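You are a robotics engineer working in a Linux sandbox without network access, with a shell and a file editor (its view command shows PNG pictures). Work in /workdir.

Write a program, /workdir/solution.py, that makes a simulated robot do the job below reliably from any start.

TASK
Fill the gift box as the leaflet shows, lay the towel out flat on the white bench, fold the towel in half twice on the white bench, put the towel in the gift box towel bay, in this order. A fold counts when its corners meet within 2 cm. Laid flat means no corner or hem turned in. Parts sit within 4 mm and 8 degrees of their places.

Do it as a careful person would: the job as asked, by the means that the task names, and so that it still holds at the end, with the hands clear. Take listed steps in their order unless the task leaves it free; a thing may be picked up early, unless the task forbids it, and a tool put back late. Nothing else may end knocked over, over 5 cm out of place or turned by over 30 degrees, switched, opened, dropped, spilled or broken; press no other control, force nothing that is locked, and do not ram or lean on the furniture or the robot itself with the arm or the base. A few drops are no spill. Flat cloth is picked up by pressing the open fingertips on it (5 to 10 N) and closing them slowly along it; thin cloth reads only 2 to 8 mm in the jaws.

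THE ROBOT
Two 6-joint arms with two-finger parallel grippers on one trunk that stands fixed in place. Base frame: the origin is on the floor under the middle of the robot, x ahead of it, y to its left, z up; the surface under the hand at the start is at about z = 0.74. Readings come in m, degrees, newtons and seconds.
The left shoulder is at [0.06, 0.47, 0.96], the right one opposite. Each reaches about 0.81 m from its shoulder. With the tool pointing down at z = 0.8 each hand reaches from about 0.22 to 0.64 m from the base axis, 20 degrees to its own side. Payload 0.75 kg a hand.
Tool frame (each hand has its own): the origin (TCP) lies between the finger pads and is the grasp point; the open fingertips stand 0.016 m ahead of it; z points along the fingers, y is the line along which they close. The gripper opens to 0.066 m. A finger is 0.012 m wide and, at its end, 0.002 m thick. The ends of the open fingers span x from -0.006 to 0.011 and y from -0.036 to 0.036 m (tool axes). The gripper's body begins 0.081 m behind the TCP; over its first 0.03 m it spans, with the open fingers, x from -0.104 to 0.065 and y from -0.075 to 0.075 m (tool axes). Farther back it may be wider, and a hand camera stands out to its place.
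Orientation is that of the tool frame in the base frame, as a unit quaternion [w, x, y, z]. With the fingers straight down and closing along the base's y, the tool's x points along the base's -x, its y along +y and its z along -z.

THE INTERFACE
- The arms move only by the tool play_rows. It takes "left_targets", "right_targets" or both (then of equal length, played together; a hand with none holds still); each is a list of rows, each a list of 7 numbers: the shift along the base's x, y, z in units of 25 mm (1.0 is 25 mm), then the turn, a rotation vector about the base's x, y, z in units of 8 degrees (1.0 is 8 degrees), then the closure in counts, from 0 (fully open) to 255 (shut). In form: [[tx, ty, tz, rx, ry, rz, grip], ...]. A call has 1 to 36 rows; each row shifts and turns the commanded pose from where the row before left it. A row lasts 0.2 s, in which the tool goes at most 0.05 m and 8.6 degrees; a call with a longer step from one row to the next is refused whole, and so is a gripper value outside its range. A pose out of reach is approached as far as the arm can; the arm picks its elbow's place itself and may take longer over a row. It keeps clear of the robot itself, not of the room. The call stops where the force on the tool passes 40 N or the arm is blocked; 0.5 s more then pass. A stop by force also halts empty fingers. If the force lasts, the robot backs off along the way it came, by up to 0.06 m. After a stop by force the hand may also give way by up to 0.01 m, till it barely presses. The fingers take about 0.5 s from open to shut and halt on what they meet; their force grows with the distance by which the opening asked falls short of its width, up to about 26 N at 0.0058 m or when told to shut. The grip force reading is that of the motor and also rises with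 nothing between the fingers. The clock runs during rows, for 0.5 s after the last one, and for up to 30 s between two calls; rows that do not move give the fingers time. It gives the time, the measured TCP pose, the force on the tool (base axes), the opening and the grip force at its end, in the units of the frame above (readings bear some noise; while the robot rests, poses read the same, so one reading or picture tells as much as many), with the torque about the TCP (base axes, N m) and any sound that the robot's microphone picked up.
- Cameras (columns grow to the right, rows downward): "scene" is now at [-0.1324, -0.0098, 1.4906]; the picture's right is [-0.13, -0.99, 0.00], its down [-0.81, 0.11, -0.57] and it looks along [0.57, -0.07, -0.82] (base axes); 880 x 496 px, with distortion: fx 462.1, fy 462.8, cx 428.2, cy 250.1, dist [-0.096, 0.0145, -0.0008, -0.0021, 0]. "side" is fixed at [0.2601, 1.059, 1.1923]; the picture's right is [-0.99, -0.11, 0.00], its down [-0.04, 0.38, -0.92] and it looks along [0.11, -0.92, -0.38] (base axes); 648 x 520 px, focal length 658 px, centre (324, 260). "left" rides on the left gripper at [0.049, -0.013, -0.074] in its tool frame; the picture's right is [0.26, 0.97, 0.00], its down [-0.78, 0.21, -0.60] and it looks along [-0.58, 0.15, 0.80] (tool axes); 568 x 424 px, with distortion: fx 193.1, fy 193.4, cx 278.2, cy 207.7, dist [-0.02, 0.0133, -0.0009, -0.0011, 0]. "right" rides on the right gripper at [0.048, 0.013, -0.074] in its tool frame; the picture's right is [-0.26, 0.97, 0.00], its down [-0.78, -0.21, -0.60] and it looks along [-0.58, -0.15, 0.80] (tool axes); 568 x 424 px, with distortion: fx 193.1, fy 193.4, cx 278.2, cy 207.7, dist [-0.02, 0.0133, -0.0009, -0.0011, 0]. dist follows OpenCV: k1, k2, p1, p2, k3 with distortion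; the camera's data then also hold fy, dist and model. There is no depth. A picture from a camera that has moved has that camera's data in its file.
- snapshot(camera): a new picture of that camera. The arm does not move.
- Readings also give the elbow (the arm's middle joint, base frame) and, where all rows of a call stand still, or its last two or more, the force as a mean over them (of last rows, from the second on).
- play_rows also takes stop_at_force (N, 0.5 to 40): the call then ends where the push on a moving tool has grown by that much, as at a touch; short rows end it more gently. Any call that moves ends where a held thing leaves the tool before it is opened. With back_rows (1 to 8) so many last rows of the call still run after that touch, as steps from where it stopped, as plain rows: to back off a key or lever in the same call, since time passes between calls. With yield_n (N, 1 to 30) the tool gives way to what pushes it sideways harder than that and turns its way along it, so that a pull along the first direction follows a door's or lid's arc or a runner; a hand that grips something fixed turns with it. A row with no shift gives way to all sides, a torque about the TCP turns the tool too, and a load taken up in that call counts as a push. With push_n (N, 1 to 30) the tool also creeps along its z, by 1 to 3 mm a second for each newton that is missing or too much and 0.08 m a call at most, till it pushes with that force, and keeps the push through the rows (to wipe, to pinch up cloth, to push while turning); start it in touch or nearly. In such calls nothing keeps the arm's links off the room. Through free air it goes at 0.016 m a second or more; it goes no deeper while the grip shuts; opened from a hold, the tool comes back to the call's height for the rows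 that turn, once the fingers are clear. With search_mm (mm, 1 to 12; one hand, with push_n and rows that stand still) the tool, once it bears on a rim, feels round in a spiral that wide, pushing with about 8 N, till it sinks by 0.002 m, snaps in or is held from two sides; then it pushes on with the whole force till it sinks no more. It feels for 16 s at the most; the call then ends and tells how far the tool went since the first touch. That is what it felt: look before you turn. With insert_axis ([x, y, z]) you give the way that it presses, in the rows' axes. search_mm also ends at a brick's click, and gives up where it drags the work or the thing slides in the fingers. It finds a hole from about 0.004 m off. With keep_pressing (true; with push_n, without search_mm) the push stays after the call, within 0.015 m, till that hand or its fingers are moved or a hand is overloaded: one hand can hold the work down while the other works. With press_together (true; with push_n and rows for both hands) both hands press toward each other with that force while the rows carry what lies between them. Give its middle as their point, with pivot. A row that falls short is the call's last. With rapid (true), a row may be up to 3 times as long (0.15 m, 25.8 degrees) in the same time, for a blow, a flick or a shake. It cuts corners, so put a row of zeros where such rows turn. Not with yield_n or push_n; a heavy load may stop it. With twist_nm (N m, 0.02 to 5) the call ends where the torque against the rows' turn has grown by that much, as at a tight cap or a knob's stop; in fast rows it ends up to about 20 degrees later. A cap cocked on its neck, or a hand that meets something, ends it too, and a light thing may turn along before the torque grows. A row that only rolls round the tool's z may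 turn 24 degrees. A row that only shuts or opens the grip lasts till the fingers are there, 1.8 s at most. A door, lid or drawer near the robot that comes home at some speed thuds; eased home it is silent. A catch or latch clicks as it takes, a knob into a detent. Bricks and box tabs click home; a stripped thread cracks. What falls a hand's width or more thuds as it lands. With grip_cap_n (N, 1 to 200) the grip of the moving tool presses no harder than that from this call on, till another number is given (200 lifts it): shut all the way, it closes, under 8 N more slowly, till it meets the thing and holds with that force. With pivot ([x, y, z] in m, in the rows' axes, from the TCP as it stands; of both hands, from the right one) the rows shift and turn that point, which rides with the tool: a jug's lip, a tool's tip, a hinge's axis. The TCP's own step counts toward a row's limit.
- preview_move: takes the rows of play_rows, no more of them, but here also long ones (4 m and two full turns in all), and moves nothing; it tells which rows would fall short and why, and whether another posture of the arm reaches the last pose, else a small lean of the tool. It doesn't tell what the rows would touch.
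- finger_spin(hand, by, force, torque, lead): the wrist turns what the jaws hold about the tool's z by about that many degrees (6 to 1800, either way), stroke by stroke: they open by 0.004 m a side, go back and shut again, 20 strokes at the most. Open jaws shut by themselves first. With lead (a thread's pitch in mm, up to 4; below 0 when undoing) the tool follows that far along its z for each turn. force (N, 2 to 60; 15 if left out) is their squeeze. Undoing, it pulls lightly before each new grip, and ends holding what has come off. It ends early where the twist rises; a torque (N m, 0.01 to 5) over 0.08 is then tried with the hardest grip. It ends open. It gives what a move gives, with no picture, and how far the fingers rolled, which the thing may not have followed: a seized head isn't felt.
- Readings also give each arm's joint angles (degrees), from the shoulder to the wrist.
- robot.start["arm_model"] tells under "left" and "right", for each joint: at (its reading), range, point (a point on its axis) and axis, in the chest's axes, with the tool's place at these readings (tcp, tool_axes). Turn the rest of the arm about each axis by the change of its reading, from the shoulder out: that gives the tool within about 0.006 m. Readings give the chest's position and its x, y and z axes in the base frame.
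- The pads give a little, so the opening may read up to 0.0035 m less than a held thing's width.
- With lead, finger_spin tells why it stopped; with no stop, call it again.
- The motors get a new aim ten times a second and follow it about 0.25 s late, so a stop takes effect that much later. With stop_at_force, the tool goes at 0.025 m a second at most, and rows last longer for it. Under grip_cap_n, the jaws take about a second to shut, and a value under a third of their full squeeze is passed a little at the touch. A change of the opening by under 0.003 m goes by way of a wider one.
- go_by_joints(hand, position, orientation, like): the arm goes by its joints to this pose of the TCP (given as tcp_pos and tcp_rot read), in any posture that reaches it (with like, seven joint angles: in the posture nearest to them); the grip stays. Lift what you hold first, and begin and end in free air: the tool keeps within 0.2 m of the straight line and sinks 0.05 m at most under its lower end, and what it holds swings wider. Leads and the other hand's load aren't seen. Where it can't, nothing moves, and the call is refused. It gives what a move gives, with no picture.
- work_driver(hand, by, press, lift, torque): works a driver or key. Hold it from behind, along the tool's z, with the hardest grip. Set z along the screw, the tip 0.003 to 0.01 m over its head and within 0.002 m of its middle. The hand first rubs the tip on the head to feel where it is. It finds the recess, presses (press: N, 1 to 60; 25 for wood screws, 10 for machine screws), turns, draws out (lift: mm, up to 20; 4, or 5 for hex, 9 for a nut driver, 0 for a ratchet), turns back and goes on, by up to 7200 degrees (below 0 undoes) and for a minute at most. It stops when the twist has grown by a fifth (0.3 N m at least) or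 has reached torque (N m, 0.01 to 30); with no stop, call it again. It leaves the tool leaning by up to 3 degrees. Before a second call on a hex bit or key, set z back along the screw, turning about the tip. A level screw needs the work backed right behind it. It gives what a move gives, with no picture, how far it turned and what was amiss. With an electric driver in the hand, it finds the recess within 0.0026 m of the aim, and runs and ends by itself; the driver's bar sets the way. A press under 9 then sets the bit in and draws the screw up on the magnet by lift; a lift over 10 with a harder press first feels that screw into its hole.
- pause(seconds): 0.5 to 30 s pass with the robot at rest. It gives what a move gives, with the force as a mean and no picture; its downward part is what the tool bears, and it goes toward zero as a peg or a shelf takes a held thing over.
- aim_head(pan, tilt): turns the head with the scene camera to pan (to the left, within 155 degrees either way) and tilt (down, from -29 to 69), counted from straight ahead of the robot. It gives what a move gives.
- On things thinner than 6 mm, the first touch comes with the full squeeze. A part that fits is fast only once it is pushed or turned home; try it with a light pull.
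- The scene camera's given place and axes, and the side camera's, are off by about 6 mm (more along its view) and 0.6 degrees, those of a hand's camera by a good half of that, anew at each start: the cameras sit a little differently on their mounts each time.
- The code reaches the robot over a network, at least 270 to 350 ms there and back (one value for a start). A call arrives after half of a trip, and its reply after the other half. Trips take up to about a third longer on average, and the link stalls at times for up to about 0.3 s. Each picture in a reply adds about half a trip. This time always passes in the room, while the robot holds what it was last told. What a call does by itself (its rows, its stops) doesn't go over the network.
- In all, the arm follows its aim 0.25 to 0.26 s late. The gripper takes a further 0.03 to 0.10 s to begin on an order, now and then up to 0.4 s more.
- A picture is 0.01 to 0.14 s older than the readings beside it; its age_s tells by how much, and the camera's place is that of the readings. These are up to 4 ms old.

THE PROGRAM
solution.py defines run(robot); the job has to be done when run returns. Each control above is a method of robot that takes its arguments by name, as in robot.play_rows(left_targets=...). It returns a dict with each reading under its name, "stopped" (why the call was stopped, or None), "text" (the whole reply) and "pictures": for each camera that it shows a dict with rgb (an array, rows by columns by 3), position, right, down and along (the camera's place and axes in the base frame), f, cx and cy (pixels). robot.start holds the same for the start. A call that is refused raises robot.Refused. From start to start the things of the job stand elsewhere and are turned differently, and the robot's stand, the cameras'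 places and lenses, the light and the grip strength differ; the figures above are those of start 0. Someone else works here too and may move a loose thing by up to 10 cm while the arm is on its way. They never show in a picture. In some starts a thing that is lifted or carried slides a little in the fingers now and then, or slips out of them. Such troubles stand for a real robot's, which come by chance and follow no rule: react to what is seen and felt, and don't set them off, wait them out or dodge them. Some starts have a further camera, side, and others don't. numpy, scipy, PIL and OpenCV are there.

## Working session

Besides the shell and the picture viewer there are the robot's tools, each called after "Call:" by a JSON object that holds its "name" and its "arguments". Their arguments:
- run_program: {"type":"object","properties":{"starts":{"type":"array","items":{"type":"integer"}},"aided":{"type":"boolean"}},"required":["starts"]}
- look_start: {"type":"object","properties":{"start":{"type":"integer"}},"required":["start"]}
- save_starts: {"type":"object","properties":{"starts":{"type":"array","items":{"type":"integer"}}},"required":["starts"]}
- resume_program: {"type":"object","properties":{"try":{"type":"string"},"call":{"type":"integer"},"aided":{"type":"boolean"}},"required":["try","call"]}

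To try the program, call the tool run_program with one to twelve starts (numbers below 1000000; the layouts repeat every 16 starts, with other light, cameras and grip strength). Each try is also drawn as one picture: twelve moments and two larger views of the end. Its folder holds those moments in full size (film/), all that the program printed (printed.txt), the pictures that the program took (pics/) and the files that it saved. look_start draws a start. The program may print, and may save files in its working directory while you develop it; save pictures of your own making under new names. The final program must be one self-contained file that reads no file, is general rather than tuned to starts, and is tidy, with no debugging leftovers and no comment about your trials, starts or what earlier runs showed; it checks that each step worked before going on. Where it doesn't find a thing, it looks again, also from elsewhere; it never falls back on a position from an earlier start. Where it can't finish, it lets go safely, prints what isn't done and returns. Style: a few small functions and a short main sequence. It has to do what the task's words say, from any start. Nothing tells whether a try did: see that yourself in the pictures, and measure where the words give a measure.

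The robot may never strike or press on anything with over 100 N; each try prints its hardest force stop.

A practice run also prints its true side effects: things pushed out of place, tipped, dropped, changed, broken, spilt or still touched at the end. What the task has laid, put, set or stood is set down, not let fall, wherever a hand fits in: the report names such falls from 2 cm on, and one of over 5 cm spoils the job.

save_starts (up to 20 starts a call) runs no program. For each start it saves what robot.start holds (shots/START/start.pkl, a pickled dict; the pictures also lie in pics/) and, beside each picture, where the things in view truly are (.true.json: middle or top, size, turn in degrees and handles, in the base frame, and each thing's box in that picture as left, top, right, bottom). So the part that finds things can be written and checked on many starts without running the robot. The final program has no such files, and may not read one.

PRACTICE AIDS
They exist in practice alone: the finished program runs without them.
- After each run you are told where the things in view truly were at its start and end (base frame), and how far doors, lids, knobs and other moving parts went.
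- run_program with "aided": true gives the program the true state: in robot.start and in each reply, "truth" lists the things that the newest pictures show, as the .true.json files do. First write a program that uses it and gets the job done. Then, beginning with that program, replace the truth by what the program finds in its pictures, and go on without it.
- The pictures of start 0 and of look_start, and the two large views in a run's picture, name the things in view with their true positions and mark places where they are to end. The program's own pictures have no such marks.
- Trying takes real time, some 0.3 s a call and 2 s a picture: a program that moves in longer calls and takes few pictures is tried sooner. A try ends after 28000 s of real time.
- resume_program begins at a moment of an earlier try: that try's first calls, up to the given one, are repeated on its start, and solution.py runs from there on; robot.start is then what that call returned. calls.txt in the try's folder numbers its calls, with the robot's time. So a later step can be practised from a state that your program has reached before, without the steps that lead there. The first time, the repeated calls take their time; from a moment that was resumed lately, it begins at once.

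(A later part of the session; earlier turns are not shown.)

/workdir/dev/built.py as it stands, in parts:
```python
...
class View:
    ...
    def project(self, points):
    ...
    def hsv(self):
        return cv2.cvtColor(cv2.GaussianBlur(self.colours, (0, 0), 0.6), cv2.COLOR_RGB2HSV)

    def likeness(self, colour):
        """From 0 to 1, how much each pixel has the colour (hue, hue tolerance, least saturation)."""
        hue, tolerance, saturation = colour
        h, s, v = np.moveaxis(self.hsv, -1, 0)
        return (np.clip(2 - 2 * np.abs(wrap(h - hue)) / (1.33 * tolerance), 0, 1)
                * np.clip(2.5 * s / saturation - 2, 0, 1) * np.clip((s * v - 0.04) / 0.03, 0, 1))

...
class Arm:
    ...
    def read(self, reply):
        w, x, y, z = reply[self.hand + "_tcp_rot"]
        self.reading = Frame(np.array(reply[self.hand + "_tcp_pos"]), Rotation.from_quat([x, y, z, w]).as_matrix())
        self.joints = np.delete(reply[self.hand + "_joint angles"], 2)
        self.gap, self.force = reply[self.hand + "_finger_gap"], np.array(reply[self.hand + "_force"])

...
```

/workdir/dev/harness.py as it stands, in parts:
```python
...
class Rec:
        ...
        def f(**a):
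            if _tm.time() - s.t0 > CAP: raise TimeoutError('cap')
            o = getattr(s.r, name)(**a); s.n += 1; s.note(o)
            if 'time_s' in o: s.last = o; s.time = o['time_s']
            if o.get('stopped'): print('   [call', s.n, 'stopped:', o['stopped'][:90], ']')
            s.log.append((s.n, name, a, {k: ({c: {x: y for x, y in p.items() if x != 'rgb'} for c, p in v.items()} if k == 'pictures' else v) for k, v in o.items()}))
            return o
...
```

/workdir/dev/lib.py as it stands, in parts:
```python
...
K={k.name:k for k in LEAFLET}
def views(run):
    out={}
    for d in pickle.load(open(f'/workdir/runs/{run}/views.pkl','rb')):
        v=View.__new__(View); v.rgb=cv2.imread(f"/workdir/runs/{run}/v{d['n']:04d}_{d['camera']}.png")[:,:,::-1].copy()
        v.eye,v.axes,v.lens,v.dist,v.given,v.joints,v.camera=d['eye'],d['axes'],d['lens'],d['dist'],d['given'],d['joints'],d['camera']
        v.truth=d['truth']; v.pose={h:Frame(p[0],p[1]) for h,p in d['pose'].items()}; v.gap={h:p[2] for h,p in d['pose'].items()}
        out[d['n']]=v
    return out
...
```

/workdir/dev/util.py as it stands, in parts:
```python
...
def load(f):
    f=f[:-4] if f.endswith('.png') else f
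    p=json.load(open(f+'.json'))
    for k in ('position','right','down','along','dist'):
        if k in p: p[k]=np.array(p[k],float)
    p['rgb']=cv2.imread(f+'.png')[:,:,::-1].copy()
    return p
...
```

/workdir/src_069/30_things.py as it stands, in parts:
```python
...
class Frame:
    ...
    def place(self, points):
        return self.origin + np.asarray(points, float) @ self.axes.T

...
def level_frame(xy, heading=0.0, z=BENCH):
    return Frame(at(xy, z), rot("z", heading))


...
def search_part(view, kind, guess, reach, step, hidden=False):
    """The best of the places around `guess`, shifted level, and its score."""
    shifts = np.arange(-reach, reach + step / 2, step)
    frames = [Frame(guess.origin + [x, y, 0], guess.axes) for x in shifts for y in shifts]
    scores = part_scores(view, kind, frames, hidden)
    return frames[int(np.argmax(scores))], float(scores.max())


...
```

View /workdir/v/a.png

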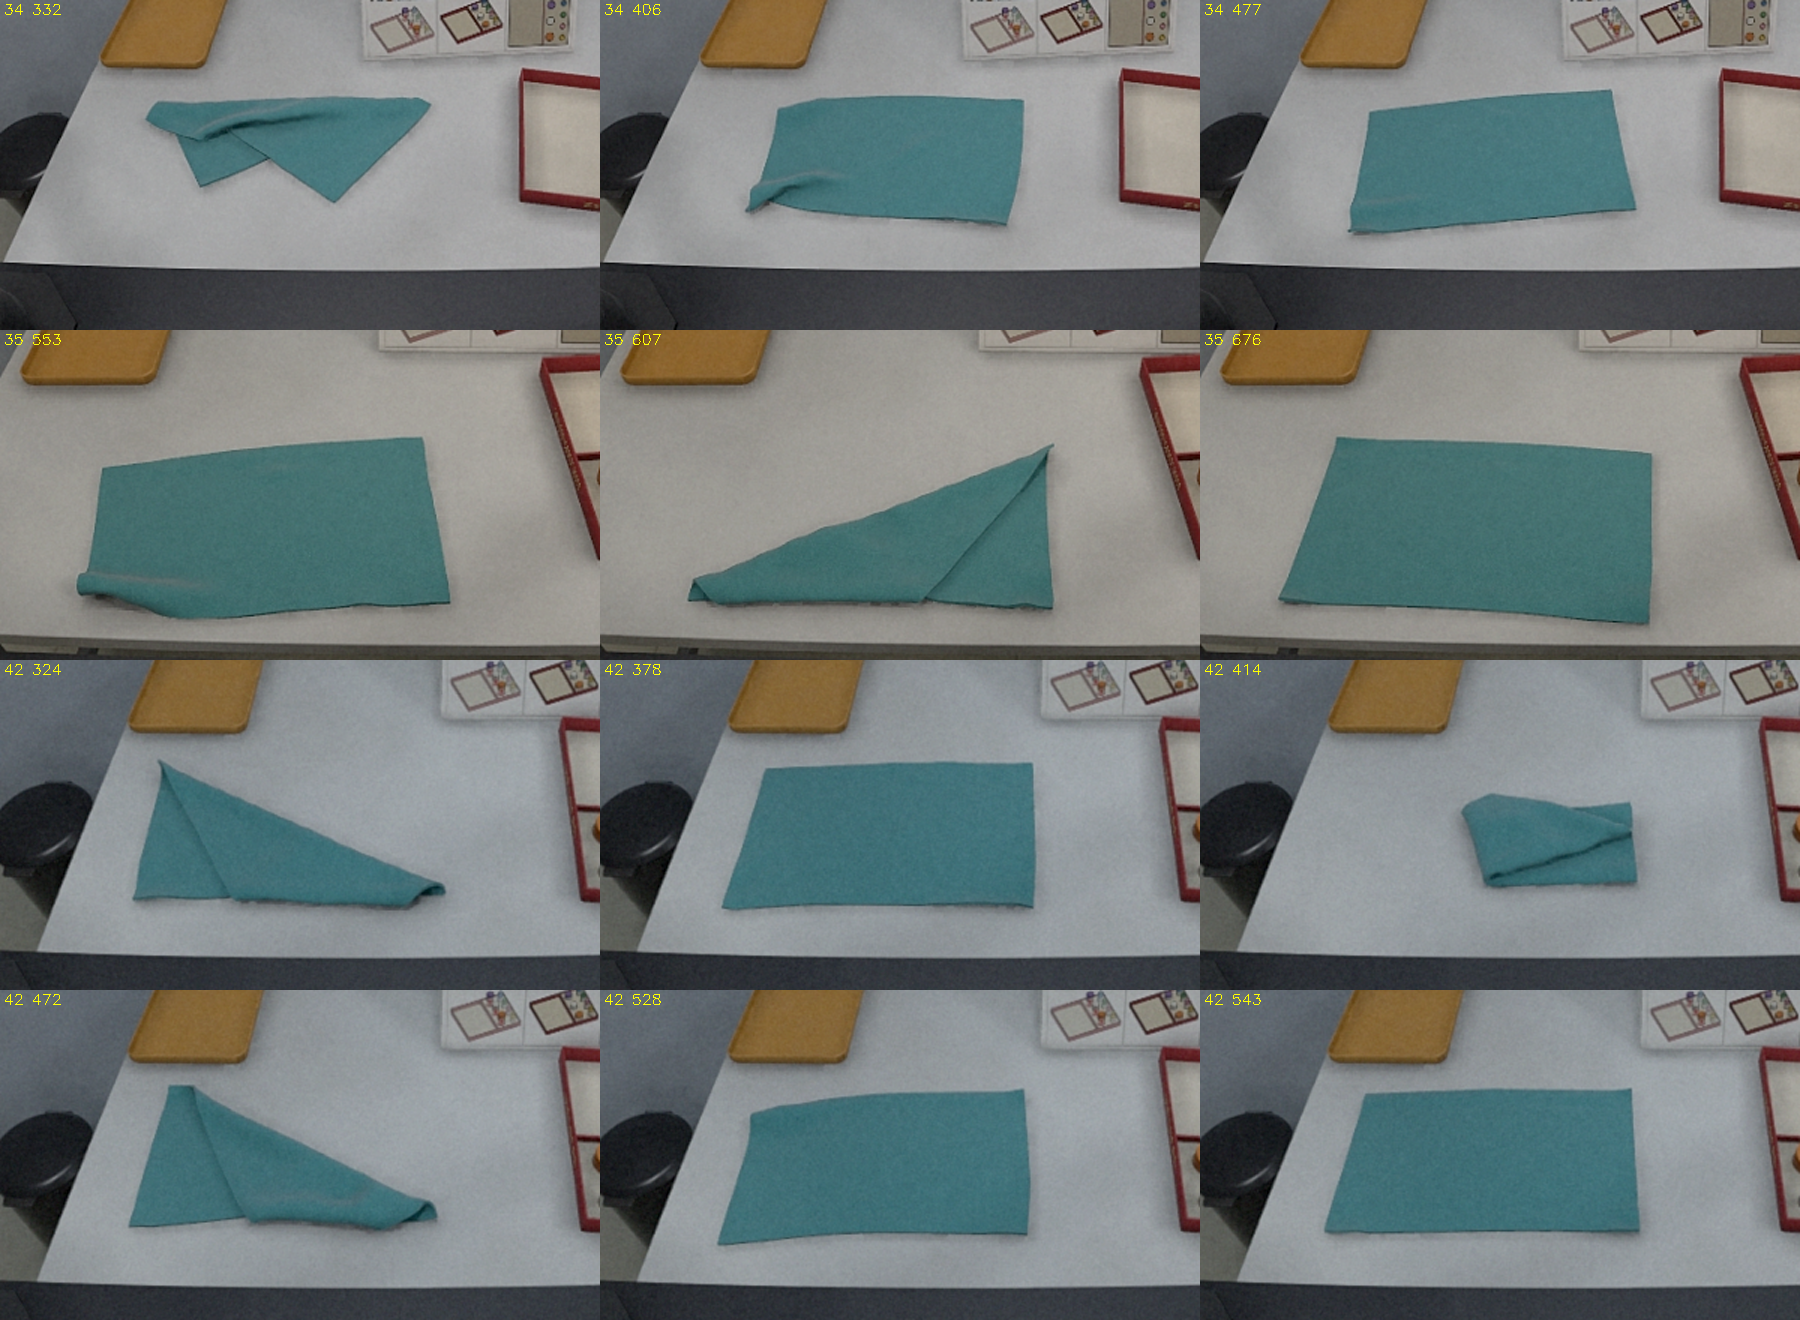

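```bash
cd /workdir; grep -n "def likeness" -A22 src/20_view.py; grep -n "def find_standing" -B32 -A22 src/30_things.py; grep -n "silhouette" -B22 -A26 src/50_parts.py src/30_things.py | grep -v "^--" | cut -d- -f3- | head -120
```

```text
66:    def likeness(self, colour):
67-        """From 0 to 1, how much each pixel has the colour (hue, hue tolerance, least saturation)."""
68-        hue, tolerance, saturation = colour
69-        h, s, v = np.moveaxis(self.hsv, -1, 0)
70-        return (np.clip(2 - 2 * np.abs(wrap(h - hue)) / (1.33 * tolerance), 0, 1)
71-                * np.clip(2.5 * s / saturation - 2, 0, 1) * np.clip((s * v - 0.04) / 0.03, 0, 1))
72-
73-    @functools.cached_property
74-    def robot_mask(self):
75-        """The robot's own black parts."""
76-        dark = (self.hsv[..., 2] < 0.36) & (self.hsv[..., 1] * self.hsv[..., 2] < 0.06)
77-        return grown(opened(dark, 3), 2)
78-
79-
80-def disc(radius):
81-    return cv2.getStructuringElement(cv2.MORPH_ELLIPSE, (2 * radius + 1,) * 2)
82-
83-
84-def grown(mask, radius):
85-    return cv2.dilate(mask.astype(np.uint8), disc(radius)) > 0
86-
87-
88-def opened(mask, radius):
210-    best = max(fits, key=lambda fit: fit[1])
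211-    return best if best[1] > 0.55 else None
212-
213-
214-def bench_mask(view):
215-    """The part of the plan that is the white bench, with whatever stands on it."""
216-    hsv = Plan.of(view, view.hsv)
217-    pale = opened((hsv[..., 2] > 0.62) & (hsv[..., 1] < 0.11), 2)
218-    middle = Plan.area(np.array([(0.3, -0.15), (0.3, 0.2), (0.6, 0.2), (0.6, -0.15)]))
219-    return Plan.area(Plan.places(pixels_of(max(blobs(pale), key=lambda part: (part & middle).sum()))))
220-
221-
222-def bright_discs(view, radius, z):
223-    """For each place of the plan, how much a pale disc on the level z stands out there on all sides."""
224-    grey = cv2.GaussianBlur(Plan.of(view, view.colours.min(2), z), (0, 0), 0.8)
225-    total = np.zeros(Plan.SHAPE, np.float32)
226-    for way in ring(20)[:, :2] / Plan.CELL:
227-        inside, outside = (np.roll(grey, np.round(r * way).astype(int), (0, 1)) for r in (radius - 0.005, radius + 0.005))
228-        total += np.clip((inside - outside) / 0.05, -1, 1) * (inside > 0.6) / 20
229-    return total
230-
231-
232-def part_candidates(view, kind, allowed):
233-    """Places of the plan where a part may be: patches of its colour, or for a white one, its bright lid."""
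234-    if kind.colour is None:
235-        evidence = bright_discs(view, kind.radius, BENCH + kind.height) * allowed
236-    else:
237-        evidence = cv2.GaussianBlur(Plan.of(view, view.likeness(kind.colour), BENCH + kind.height / 2) * allowed,
238-                                    (0, 0), 5)
239-    return [xy for xy, peak in itertools.islice(peaks(evidence, 16), 5) if peak > 0.1]
240-
241-
242:def find_standing(view, kind, allowed, hidden=False):
243-    """An upright part anywhere in the allowed part of the plan: its frame and score."""
244-    found = [search_part(view, kind, level_frame(xy), 0.021 if kind.colour else 0.006, 0.003, hidden)
245-             for xy in part_candidates(view, kind, allowed)]
246-    if not found:
247-        return None, 0.0
248-    return search_part(view, kind, max(found, key=lambda f: f[1])[0], 0.003, 0.001, hidden)
249-
250-
251-def search_raised(views, kind, near, heights):
252-    """An upright part near a place, on whatever stands there or in any pocket; None if the views don't show it."""
253-    steps = np.arange(-0.06, 0.061, 0.003)
254-    places = near[:2] + np.array(list(itertools.product(steps, steps)))
255-    levels = views[0].sample(heights, Plan.cells(places))
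256-    frames = [level_frame(xy, z=BENCH + z) for xy, level in zip(places, levels) for z in {level, min(level, BOX_FLOOR)}]
257-    scores = np.mean([part_scores(view, kind, frames, view.robot_mask) for view in views], 0)
258-    print("  raised", scores.max())  # DEBUG
259-    return frames[int(np.argmax(scores))] if scores.max() > 0.4 else None
260-
261-
262-def fit_silhouette(views, kind, near):
263-    """A coloured part in any attitude near a place, by how far its colour reaches each way; None if it isn't there."""
264-    fan, extents = ring(16)[:, :2].T, {}


def box_outline(eye):
    """The box's edges between dark and light as seen from `eye`: points, tangents, ways to the light side."""
    points, outward = [], []
    for kind in LEAFLET:
        points.append(at(kind.pocket, INSERT_TOP) + (kind.radius + POCKET_PLAY) * ring(24))
        outward.append(ring(24))
    a, b = BOX_HALF[0] - BOX_WALL, BOX_HALF[1] - BOX_WALL
    for x0, x1, y, floor, light in ((-BOX_HALF[0], *BOX_HALF, 0.0, 1), (-a, DIVIDER[0], b, BOX_FLOOR, -1),
                                    (DIVIDER[1], a, b, INSERT_TOP, -1)):
        corners = np.array([(x0, -y), (x1, -y), (x1, y), (x0, y), (x0, -y)])
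        for p, q in zip(corners, corners[1:]):
            normal = light * np.cross(unit(at(q - p, 0)), UP)
            z = floor if (eye[:2] - p) @ normal[:2] > 0 else BOX_HEIGHT
            points.append(at(p, z) + np.linspace(0.08, 0.92, 16)[:, None] * at(q - p, 0))
            outward.append(np.tile(normal, (16, 1)))
    outward = np.vstack(outward)
    return np.vstack(points), np.cross(outward, UP), outward


def part_outline(kind, eye):
src/30_things.py:61:    """A part's silhouette and the rims of its sections as seen from `eye`, in its own axes."""
    facing, pieces = math.atan2(eye[1], eye[0]), []
    for number, (radius, low, high) in enumerate(kind.sections):
        half = math.acos(min(radius / max(length(eye[:2]), 1e-6), 1.0))
        for side in ring(2, facing - 2 * half, facing + 2 * half):
            heights = np.linspace(low + 0.003, high - 0.002, round((high - low) / 0.006))
            pieces += [(radius * side + z * UP, UP, side) for z in heights]
        if number == 0:
            near = ring(14, facing - half, facing + half)
            pieces += [((radius - FOOT_ROUNDING) * n + low * UP, np.cross(n, UP), n - UP) for n in near]
        arc = math.pi if number == len(kind.sections) - 1 else 1.8
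        rim = ring(round(radius * 500 * arc), facing - arc, facing + arc)
        pieces += [(radius * n + high * UP, np.cross(n, UP), n) for n in rim]
    return tuple(np.array(column) for column in zip(*pieces))


def part_hull(kind, frame, margin=0.0):
    return frame.place(np.vstack([(radius + margin) * ring(12) + z * UP
                                  for radius, low, high in kind.sections for z in (low, high + margin)]))


def block_hull(frame, half, height, margin=0.0):
    x, y = half[0] + margin, half[1] + margin
    return frame.place(list(itertools.product((-x, x), (-y, y), (0, height + margin))))


def fit_frame(view, image, guess, outline, spread, reaches, hidden, least):


def find_standing(view, kind, allowed, hidden=False):
    """An upright part anywhere in the allowed part of the plan: its frame and score."""
    found = [search_part(view, kind, level_frame(xy), 0.021 if kind.colour else 0.006, 0.003, hidden)
             for xy in part_candidates(view, kind, allowed)]
    if not found:
        return None, 0.0
    return search_part(view, kind, max(found, key=lambda f: f[1])[0], 0.003, 0.001, hidden)


def search_raised(views, kind, near, heights):
    """An upright part near a place, on whatever stands there or in any pocket; None if the views don't show it."""
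    steps = np.arange(-0.06, 0.061, 0.003)
    places = near[:2] + np.array(list(itertools.product(steps, steps)))
    levels = views[0].sample(heights, Plan.cells(places))
    frames = [level_frame(xy, z=BENCH + z) for xy, level in zip(places, levels) for z in {level, min(level, BOX_FLOOR)}]
    scores = np.mean([part_scores(view, kind, frames, view.robot_mask) for view in views], 0)
    print("  raised", scores.max())  # DEBUG
    return frames[int(np.argmax(scores))] if scores.max() > 0.4 else None


src/30_things.py:262:def fit_silhouette(views, kind, near):
    """A coloured part in any attitude near a place, by how far its colour reaches each way; None if it isn't there."""
    fan, extents = ring(16)[:, :2].T, {}
    for view in views:
        around = view.covered_by(block_hull(level_frame(near), (0.07, 0.07), 0.09))
        patches = blobs(opened(view.likeness(kind.colour) > 0.5, 2) & around, 60)
        if len(patches) == 0:
            return None
        extents[view] = (pixels_of(sum(p for p in patches if p.sum() > 0.12 * patches[0].sum())) @ fan).max(0) + 0.5

    def frame_at(x):
        axes = turned([*x[3:], 0])
        return Frame(at(near, BENCH) + x[:3] / 1000 - axes[:, 2] * kind.height / 2, axes)

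    def misses(x):
        hull = part_hull(kind, frame_at(x))
        beyond = np.concatenate([(view.project(hull) @ fan).max(0) - extent for view, extent in extents.items()])
        return np.r_[beyond * np.where(beyond > 0, 0.6, 1), 1000 * min(hull[:, 2].min() - BENCH, 0)]

    starts = [(0, 0, 500 * kind.height, 0, 0)] + [(0, 0, 1000 * kind.radius, *turn[:2]) for turn in 90 * ring(6)]
    best = min((least_squares(misses, start, loss="soft_l1", max_nfev=40) for start in starts), key=lambda fit: fit.cost)
src/30_things.py:283:    print("  silhouette", round(best.cost, 1))  # DEBUG
    return frame_at(best.x) if best.cost < 20 * len(views) else None


def fit_rectangle(evidence, half):
    """The level frame of the rectangle of this size that holds the most evidence in the plan, and its mean there."""
    coarse = cv2.resize(evidence.astype(np.float32), None, fx=0.5, fy=0.5, interpolation=cv2.INTER_AREA)
    span = np.arange(-round(length(half) / Plan.CELL / 2) - 3, round(length(half) / Plan.CELL / 2) + 4)
    offsets, found = np.stack(np.meshgrid(span, span, indexing="ij"), -1) * 2 * Plan.CELL, []
    for heading in range(-90, 90, 2):
        depth = (half - np.abs(offsets @ rot("z", heading)[:2, :2])).min(2)
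        shape = np.clip(0.5 + depth / 0.02, 0, 1).astype(np.float32)
        _, score, _, cell = cv2.minMaxLoc(cv2.filter2D(coarse, -1, shape / shape.sum(), borderType=cv2.BORDER_CONSTANT))
        found.append((score, heading, Plan.places(2 * np.array(cell) + 0.5)))
    score, heading, xy = max(found, key=lambda f: f[0])
    return level_frame(xy, heading), score


def find_tray(view):
    """The towel's tray, or None."""
    orange = view.likeness(TRAY_COLOUR)
    unknown = view.robot_mask | grown(view.likeness(TOWEL_COLOUR) > 0.3, 2)
    frame, score = fit_rectangle(Plan.of(view, (2 * orange - 1) * ~unknown, BENCH + TRAY_HEIGHT / 2), TRAY_HALF)
    return frame if score > 0.15 else None
```

```bash
cd /workdir; grep -n "def seek" -A42 src/50_parts.py | cut -d- -f2- | cut -c1-170; grep -n "def part_scores" -A28 src/30_things.py | cut -d- -f2-; sed -n '/checkpoint done0_442/,/checkpoint done0_495/p' runs/070_start35/printed.txt | grep -v "corners\|truth\|touch" | cut -c1-110 | tr '\n' '|'; echo; cd dev; python3 jl.py 070_start42 402 413 | cut -c1-110; sed -n '/checkpoint done1_477/,+2p' ../runs/070_start34/printed.txt | cut -c1-150; python3 - <<'E'
from lib import *
V=views('070_start38'); k=K['bath salt jar']; f=level_frame((0.418,-0.098))
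for n in (317,319,321,325):
    v=V[n]; px=v.project(f.place([[0,0,0.052],[0,0,0.03]])); print(n,[v.hsv[int(p[1]),int(p[0])].round(2) for p in px],[round(float(v.likeness(k.colour)[int(p[1]),int(p[0])]),2) for p in px], search_part(v,k,f,0.01,0.002,v.robot_mask)[1])
E
```

```text
133:def part_scores(view, kind, frames, hidden=False):
    """How well a part's outline and colour show at each of these frames, from 0 to 1."""
    pixels, normals = outline_in(view, part_outline(kind, frames[len(frames) // 2].local(view.eye)), frames)
    score = edge_scores(view, pixels, normals)
    if kind.colour is None:
        score *= view.sample(view.hsv[..., 1] < 0.16, pixels - 3 * normals)
    else:
        like = view.likeness(kind.colour)
        inside, outside = view.sample(like, pixels - 2 * normals), view.sample(like, pixels + 2 * normals)
        score = 0.4 * score + 0.6 * inside * (1 - 0.6 * outside)
    seen = view.sample(hidden | np.zeros(view.rgb.shape[:2], bool), pixels, 1.0) == 0
    return (score * seen).sum(1) / np.maximum(seen.sum(1), 0.6 * seen.shape[1])


def search_part(view, kind, guess, reach, step, hidden=False):
    """The best of the places around `guess`, shifted level, and its score."""
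    shifts = np.arange(-reach, reach + step / 2, step)
    frames = [Frame(guess.origin + [x, y, 0], guess.axes) for x in shifts for y in shifts]
    scores = part_scores(view, kind, frames, hidden)
    return frames[int(np.argmax(scores))], float(scores.max())


class Plan:
    """A grid on the bench as seen from above: rows run along x, columns along y."""
    CELL, CORNER, SHAPE = 0.0025, np.array([0.12, -0.78]), (330, 624)

    @classmethod
    def cells(cls, xy):
        """As picture coordinates: column, row."""
== checkpoint done0_442 call 442 t=707.8 real=860|STEP spread_towel|   [443 scene]|   [444 scene]|   [446 left]|  heap left [0.395 0.408 0.764] 0.0103|   [455 scene]|   [457 left]|  tray (array([0.005, 0.01 , 0.   ]), 6.0)|  tray gap 0.0025|   [464 scene]|== checkpoint room call 464 t=768.8 real=997|   [465 scene]|   [467 right]|  FAR right 0.023 471|  heap right [ 0.367 -0.015  0.764] 0.0169|   [473 scene]|spread towel: the towel slipped out of the fingers| 473|   [479 scene]|== checkpoint done0_479 call 479 t=813.3 real=1141|STEP spread_towel|   [480 scene]|== checkpoint room call 480 t=813.3 real=1144|   [481 scene]|   [483 left]|  FAR left 0.015 487|  heap left [0.392 0.138 0.764] 0.0161|   [489 scene]|spread towel: the towel slipped out of the fingers| 489|   [495 scene]|== checkpoint done0_495 call 495 t=859.3 real=1273|
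402 l 6   [0.3874, 0.3751, 0.7649] [5, 23, 128, 42, 30, -28] [-7, 2, 5] 0.0317  
403 l 4 P [0.388, 0.3746, 0.7619] [5, 23, 128, 44, 30, -29] [-11, 6, 18] 0.0317  
404 l 12 P [0.3934, 0.3598, 0.7585] [4, 25, 128, 55, 31, -39] [-7, 4, 12] 0.0068  
405 l 3   [0.3911, 0.3557, 0.7759] [5, 22, 128, 51, 33, -34] [7, -1, -8] 0.004  
406 l 11   [0.3876, 0.301, 0.931] [26, 5, 109, 3, 64, 27] [-1, 1, -7] 0.0025  
408 l 34   [0.4116, -0.0568, 0.7774] [55, 62, 42, 4, 61, 57] [15, -19, -4] 0.0025  
410 l 3   [0.4095, -0.0584, 0.7786] [56, 62, 42, 4, 61, 57] [5, -7, -3] 0.0323  
411 l 6   [0.4055, -0.0694, 0.8234] [56, 62, 33, 4, 71, 57] [3, -3, -6] 0.0325  
413 l 25   [0.261, 0.6132, 1.0203] [-38, -23, 120, 3, 80, -11] [6, 4, 3] 0.0325  
== checkpoint done1_477 call 477 t=985.2 real=2119
  corners [[0.508, 0.392], [0.565, -0.044], [0.319, -0.076], [0.271, 0.365]] [1.0, 1.0, 1.0, 0.92] 0 [  8.  -1.  11. -11.]
  truth ([[0.316, -0.077, 0.743], [0.567, -0.047, 0.743], [0.509, 0.387, 0.743], [0.269, 0.354, 0.756]], 0.99)
317 [array([260.67,   0.39,   0.95], dtype=float32), array([260.37,   0.4 ,   0.93], dtype=float32)] [1.0, 1.0] 0.8552797757662259
319 [array([262.34,   0.39,   0.86], dtype=float32), array([262.23,   0.4 ,   0.82], dtype=float32)] [1.0, 1.0] 0.7429959810697115
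321 [array([262.87,   0.38,   0.83], dtype=float32), array([263.98,   0.39,   0.76], dtype=float32)] [1.0, 1.0] 0.7563620934119591
325 [array([263.53,   0.39,   0.89], dtype=float32), array([263.11,   0.38,   0.89], dtype=float32)] [1.0, 1.0] 0.7528412452110878
```

```bash
cd /workdir; sed -n '/^def pack_part/,$p' src/55_pack.py; grep -n "sought" -B24 -A14 src/5*.py | cut -d- -f3- | cut -c1-170; cd dev; python3 m.py 070_start35 2 0.9 473 489; python3 - <<'E'
import glob,pickle,re
for d in sorted(glob.glob('/workdir/runs/06[12]*')+glob.glob('/workdir/runs/070*')):
    T=open(d+'/printed.txt').read()
    try: L={n:o for n,name,a,o in pickle.load(open(d+'/log.pkl','rb'))}
    except Exception: continue
    for m in re.finditer(r'checkpoint done2_(\d+) .*?\n(?:.*\n){1,3}?STEP fold_across',T):
        n=int(m[1]); g=[L[k]['left_finger_gap'] for k in range(n+4,n+16) if k in L and 'left_finger_gap' in L[k]]
        print(d[-11:],[round(1000*x,1) for x in g if x<0.01])
E
```

```text
def pack_part(robot, bench, kind):
    """Takes a part to its pocket, by way of a nearer spot if need be. After a failure it is first sought anew."""
    if kind in bench.tried or kind not in bench.parts:
        seek_part(robot, bench, kind)
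    bench.tried.add(kind)
    if kind in bench.packed:
        return
    obstacles = Obstacles(bench.heights(kind))
    for relays in itertools.count():
        if carry := plan_packing(robot, bench, kind, bench.parts[kind], obstacles):
            break
        relay = relays < 3 and plan_relay(robot, bench, kind, obstacles)
        if not relay:
            raise Trouble(f"neither hand has a way to take the {kind.name}")
        print("relay", kind.name, relay.arm.hand, relay.lean, relay.goal.origin)  # DEBUG
        pick_part(robot, bench, kind, relay)
        stand_part(robot, bench, relay.goal, relay.put)
    print(kind.name, f"({carry.lean}, ")  # DEBUG
    pick_part(robot, bench, kind, carry)
    carry_part(robot, bench, carry.goal, carry.put)
    insert_part(robot, bench, carry.put)
    let_go_of_part(robot, bench)
    if not in_pocket(robot.look("right"), bench, kind):
        raise Trouble(f"the {kind.name} does not seem to sit in its pocket")
    bench.packed.add(kind)


        pose = next((pose for pose in poses if arm.reaches(pose, 2) and arm.bend(pose) > 12), None)
        if pose:
            robot.travel(arm, pose, OVER_PARTS + 0.02, settle=1, gap=FULL_GAP)
            views.append(robot.look(arm.hand))
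    return views


def rested(kind, frame, heights):
    """The frame, set upright if it is nearly so, and lifted out of the bench or the box's floor."""
    middle = frame.place([0, 0, kind.height / 2])
    floor = BENCH + BOX_FLOOR * heights[Plan.area(middle + 0.004 * ring(6))].any()
    if frame.axes[2, 2] > 0.94:
        frame = level_frame(middle, z=BENCH if floor == BENCH else middle[2] - kind.height / 2)
    return shifted(frame, max(floor - part_hull(kind, frame)[:, 2].min(), 0) * UP)


def seek_part(robot, bench, kind):
    """Looks closely for a part that may stand or lie anywhere, and notes it as packed if it is in its pocket."""
    bench.parts.pop(kind, None)
    allowed = bench.area & (Plan.grid()[..., 0] < bench.front + 0.56) & ~(grown(bench.tray_area(), 4) & (kind is CANDLE))
    pocket, heights = bench.pocket(kind), bench.heights()
    for place in (*part_candidates(bench.view, kind, allowed)[:2], bench.lost, pocket.origin):
        views = views_of(robot, place)
        frame = views and (fit_silhouette(views, kind, place) if kind.colour else search_raised(views, kind, place, heights))
src/55_pack.py:107:        print("  sought", place[:2], frame and (frame.place([0, 0, kind.height / 2]), frame.axes[:, 2]), robot.controls.truth.get(kind.name))  # DEBUG
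        if frame:
            if length(pocket.local(frame.place([0, 0, kind.height / 2]))[:2]) < 0.007 and frame.axes[2, 2] > 0.99:
                bench.box = see_box(views[-1], bench, [part_hull(kind, pocket, 0.002)])
                if in_pocket(views[-1], bench, kind):
                    return bench.packed.add(kind)
            bench.parts[kind] = rested(kind, frame, heights)
            return
    raise Trouble(f"the {kind.name} is not to be seen")


def pack_part(robot, bench, kind):
src/55_pack.py:119:    """Takes a part to its pocket, by way of a nearer spot if need be. After a failure it is first sought anew."""
    if kind in bench.tried or kind not in bench.parts:
        seek_part(robot, bench, kind)
    bench.tried.add(kind)
    if kind in bench.packed:
        return
    obstacles = Obstacles(bench.heights(kind))
    for relays in itertools.count():
        if carry := plan_packing(robot, bench, kind, bench.parts[kind], obstacles):
            break
        relay = relays < 3 and plan_relay(robot, bench, kind, obstacles)
        if not relay:
            raise Trouble(f"neither hand has a way to take the {kind.name}")
        print("relay", kind.name, relay.arm.hand, relay.lean, relay.goal.origin)  # DEBUG
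        pick_part(robot, bench, kind, relay)
061_start20 [7.0, 4.2, 3.8, 4.2, 3.8, 4.2]
061_start21 [8.4, 5.2, 5.2, 4.4]
062_start24 [5.0, 4.6, 4.3, 4.6, 4.3, 5.0]
062_start25 [4.0, 4.0, 3.9, 4.3]
062_start25 []
062_start27 [4.3, 4.0, 4.0, 4.0, 4.0, 4.0, 4.0]
062_start27 [6.5, 4.3, 4.3, 4.5]
062_start29 [6.7, 4.5, 4.5, 5.0, 4.5, 4.7]
062_start29 [5.3, 5.0, 4.7, 5.3]
062_start30 [4.8, 4.5, 4.5, 4.8, 4.5, 4.5, 4.2]
062_start31 [6.5, 4.4, 4.2, 4.8, 4.2, 4.8]
070_start34 [5.9, 4.7, 4.1, 4.3]
070_start42 [6.8, 4.0, 2.5, 2.5]
070_start42 [6.3]
```

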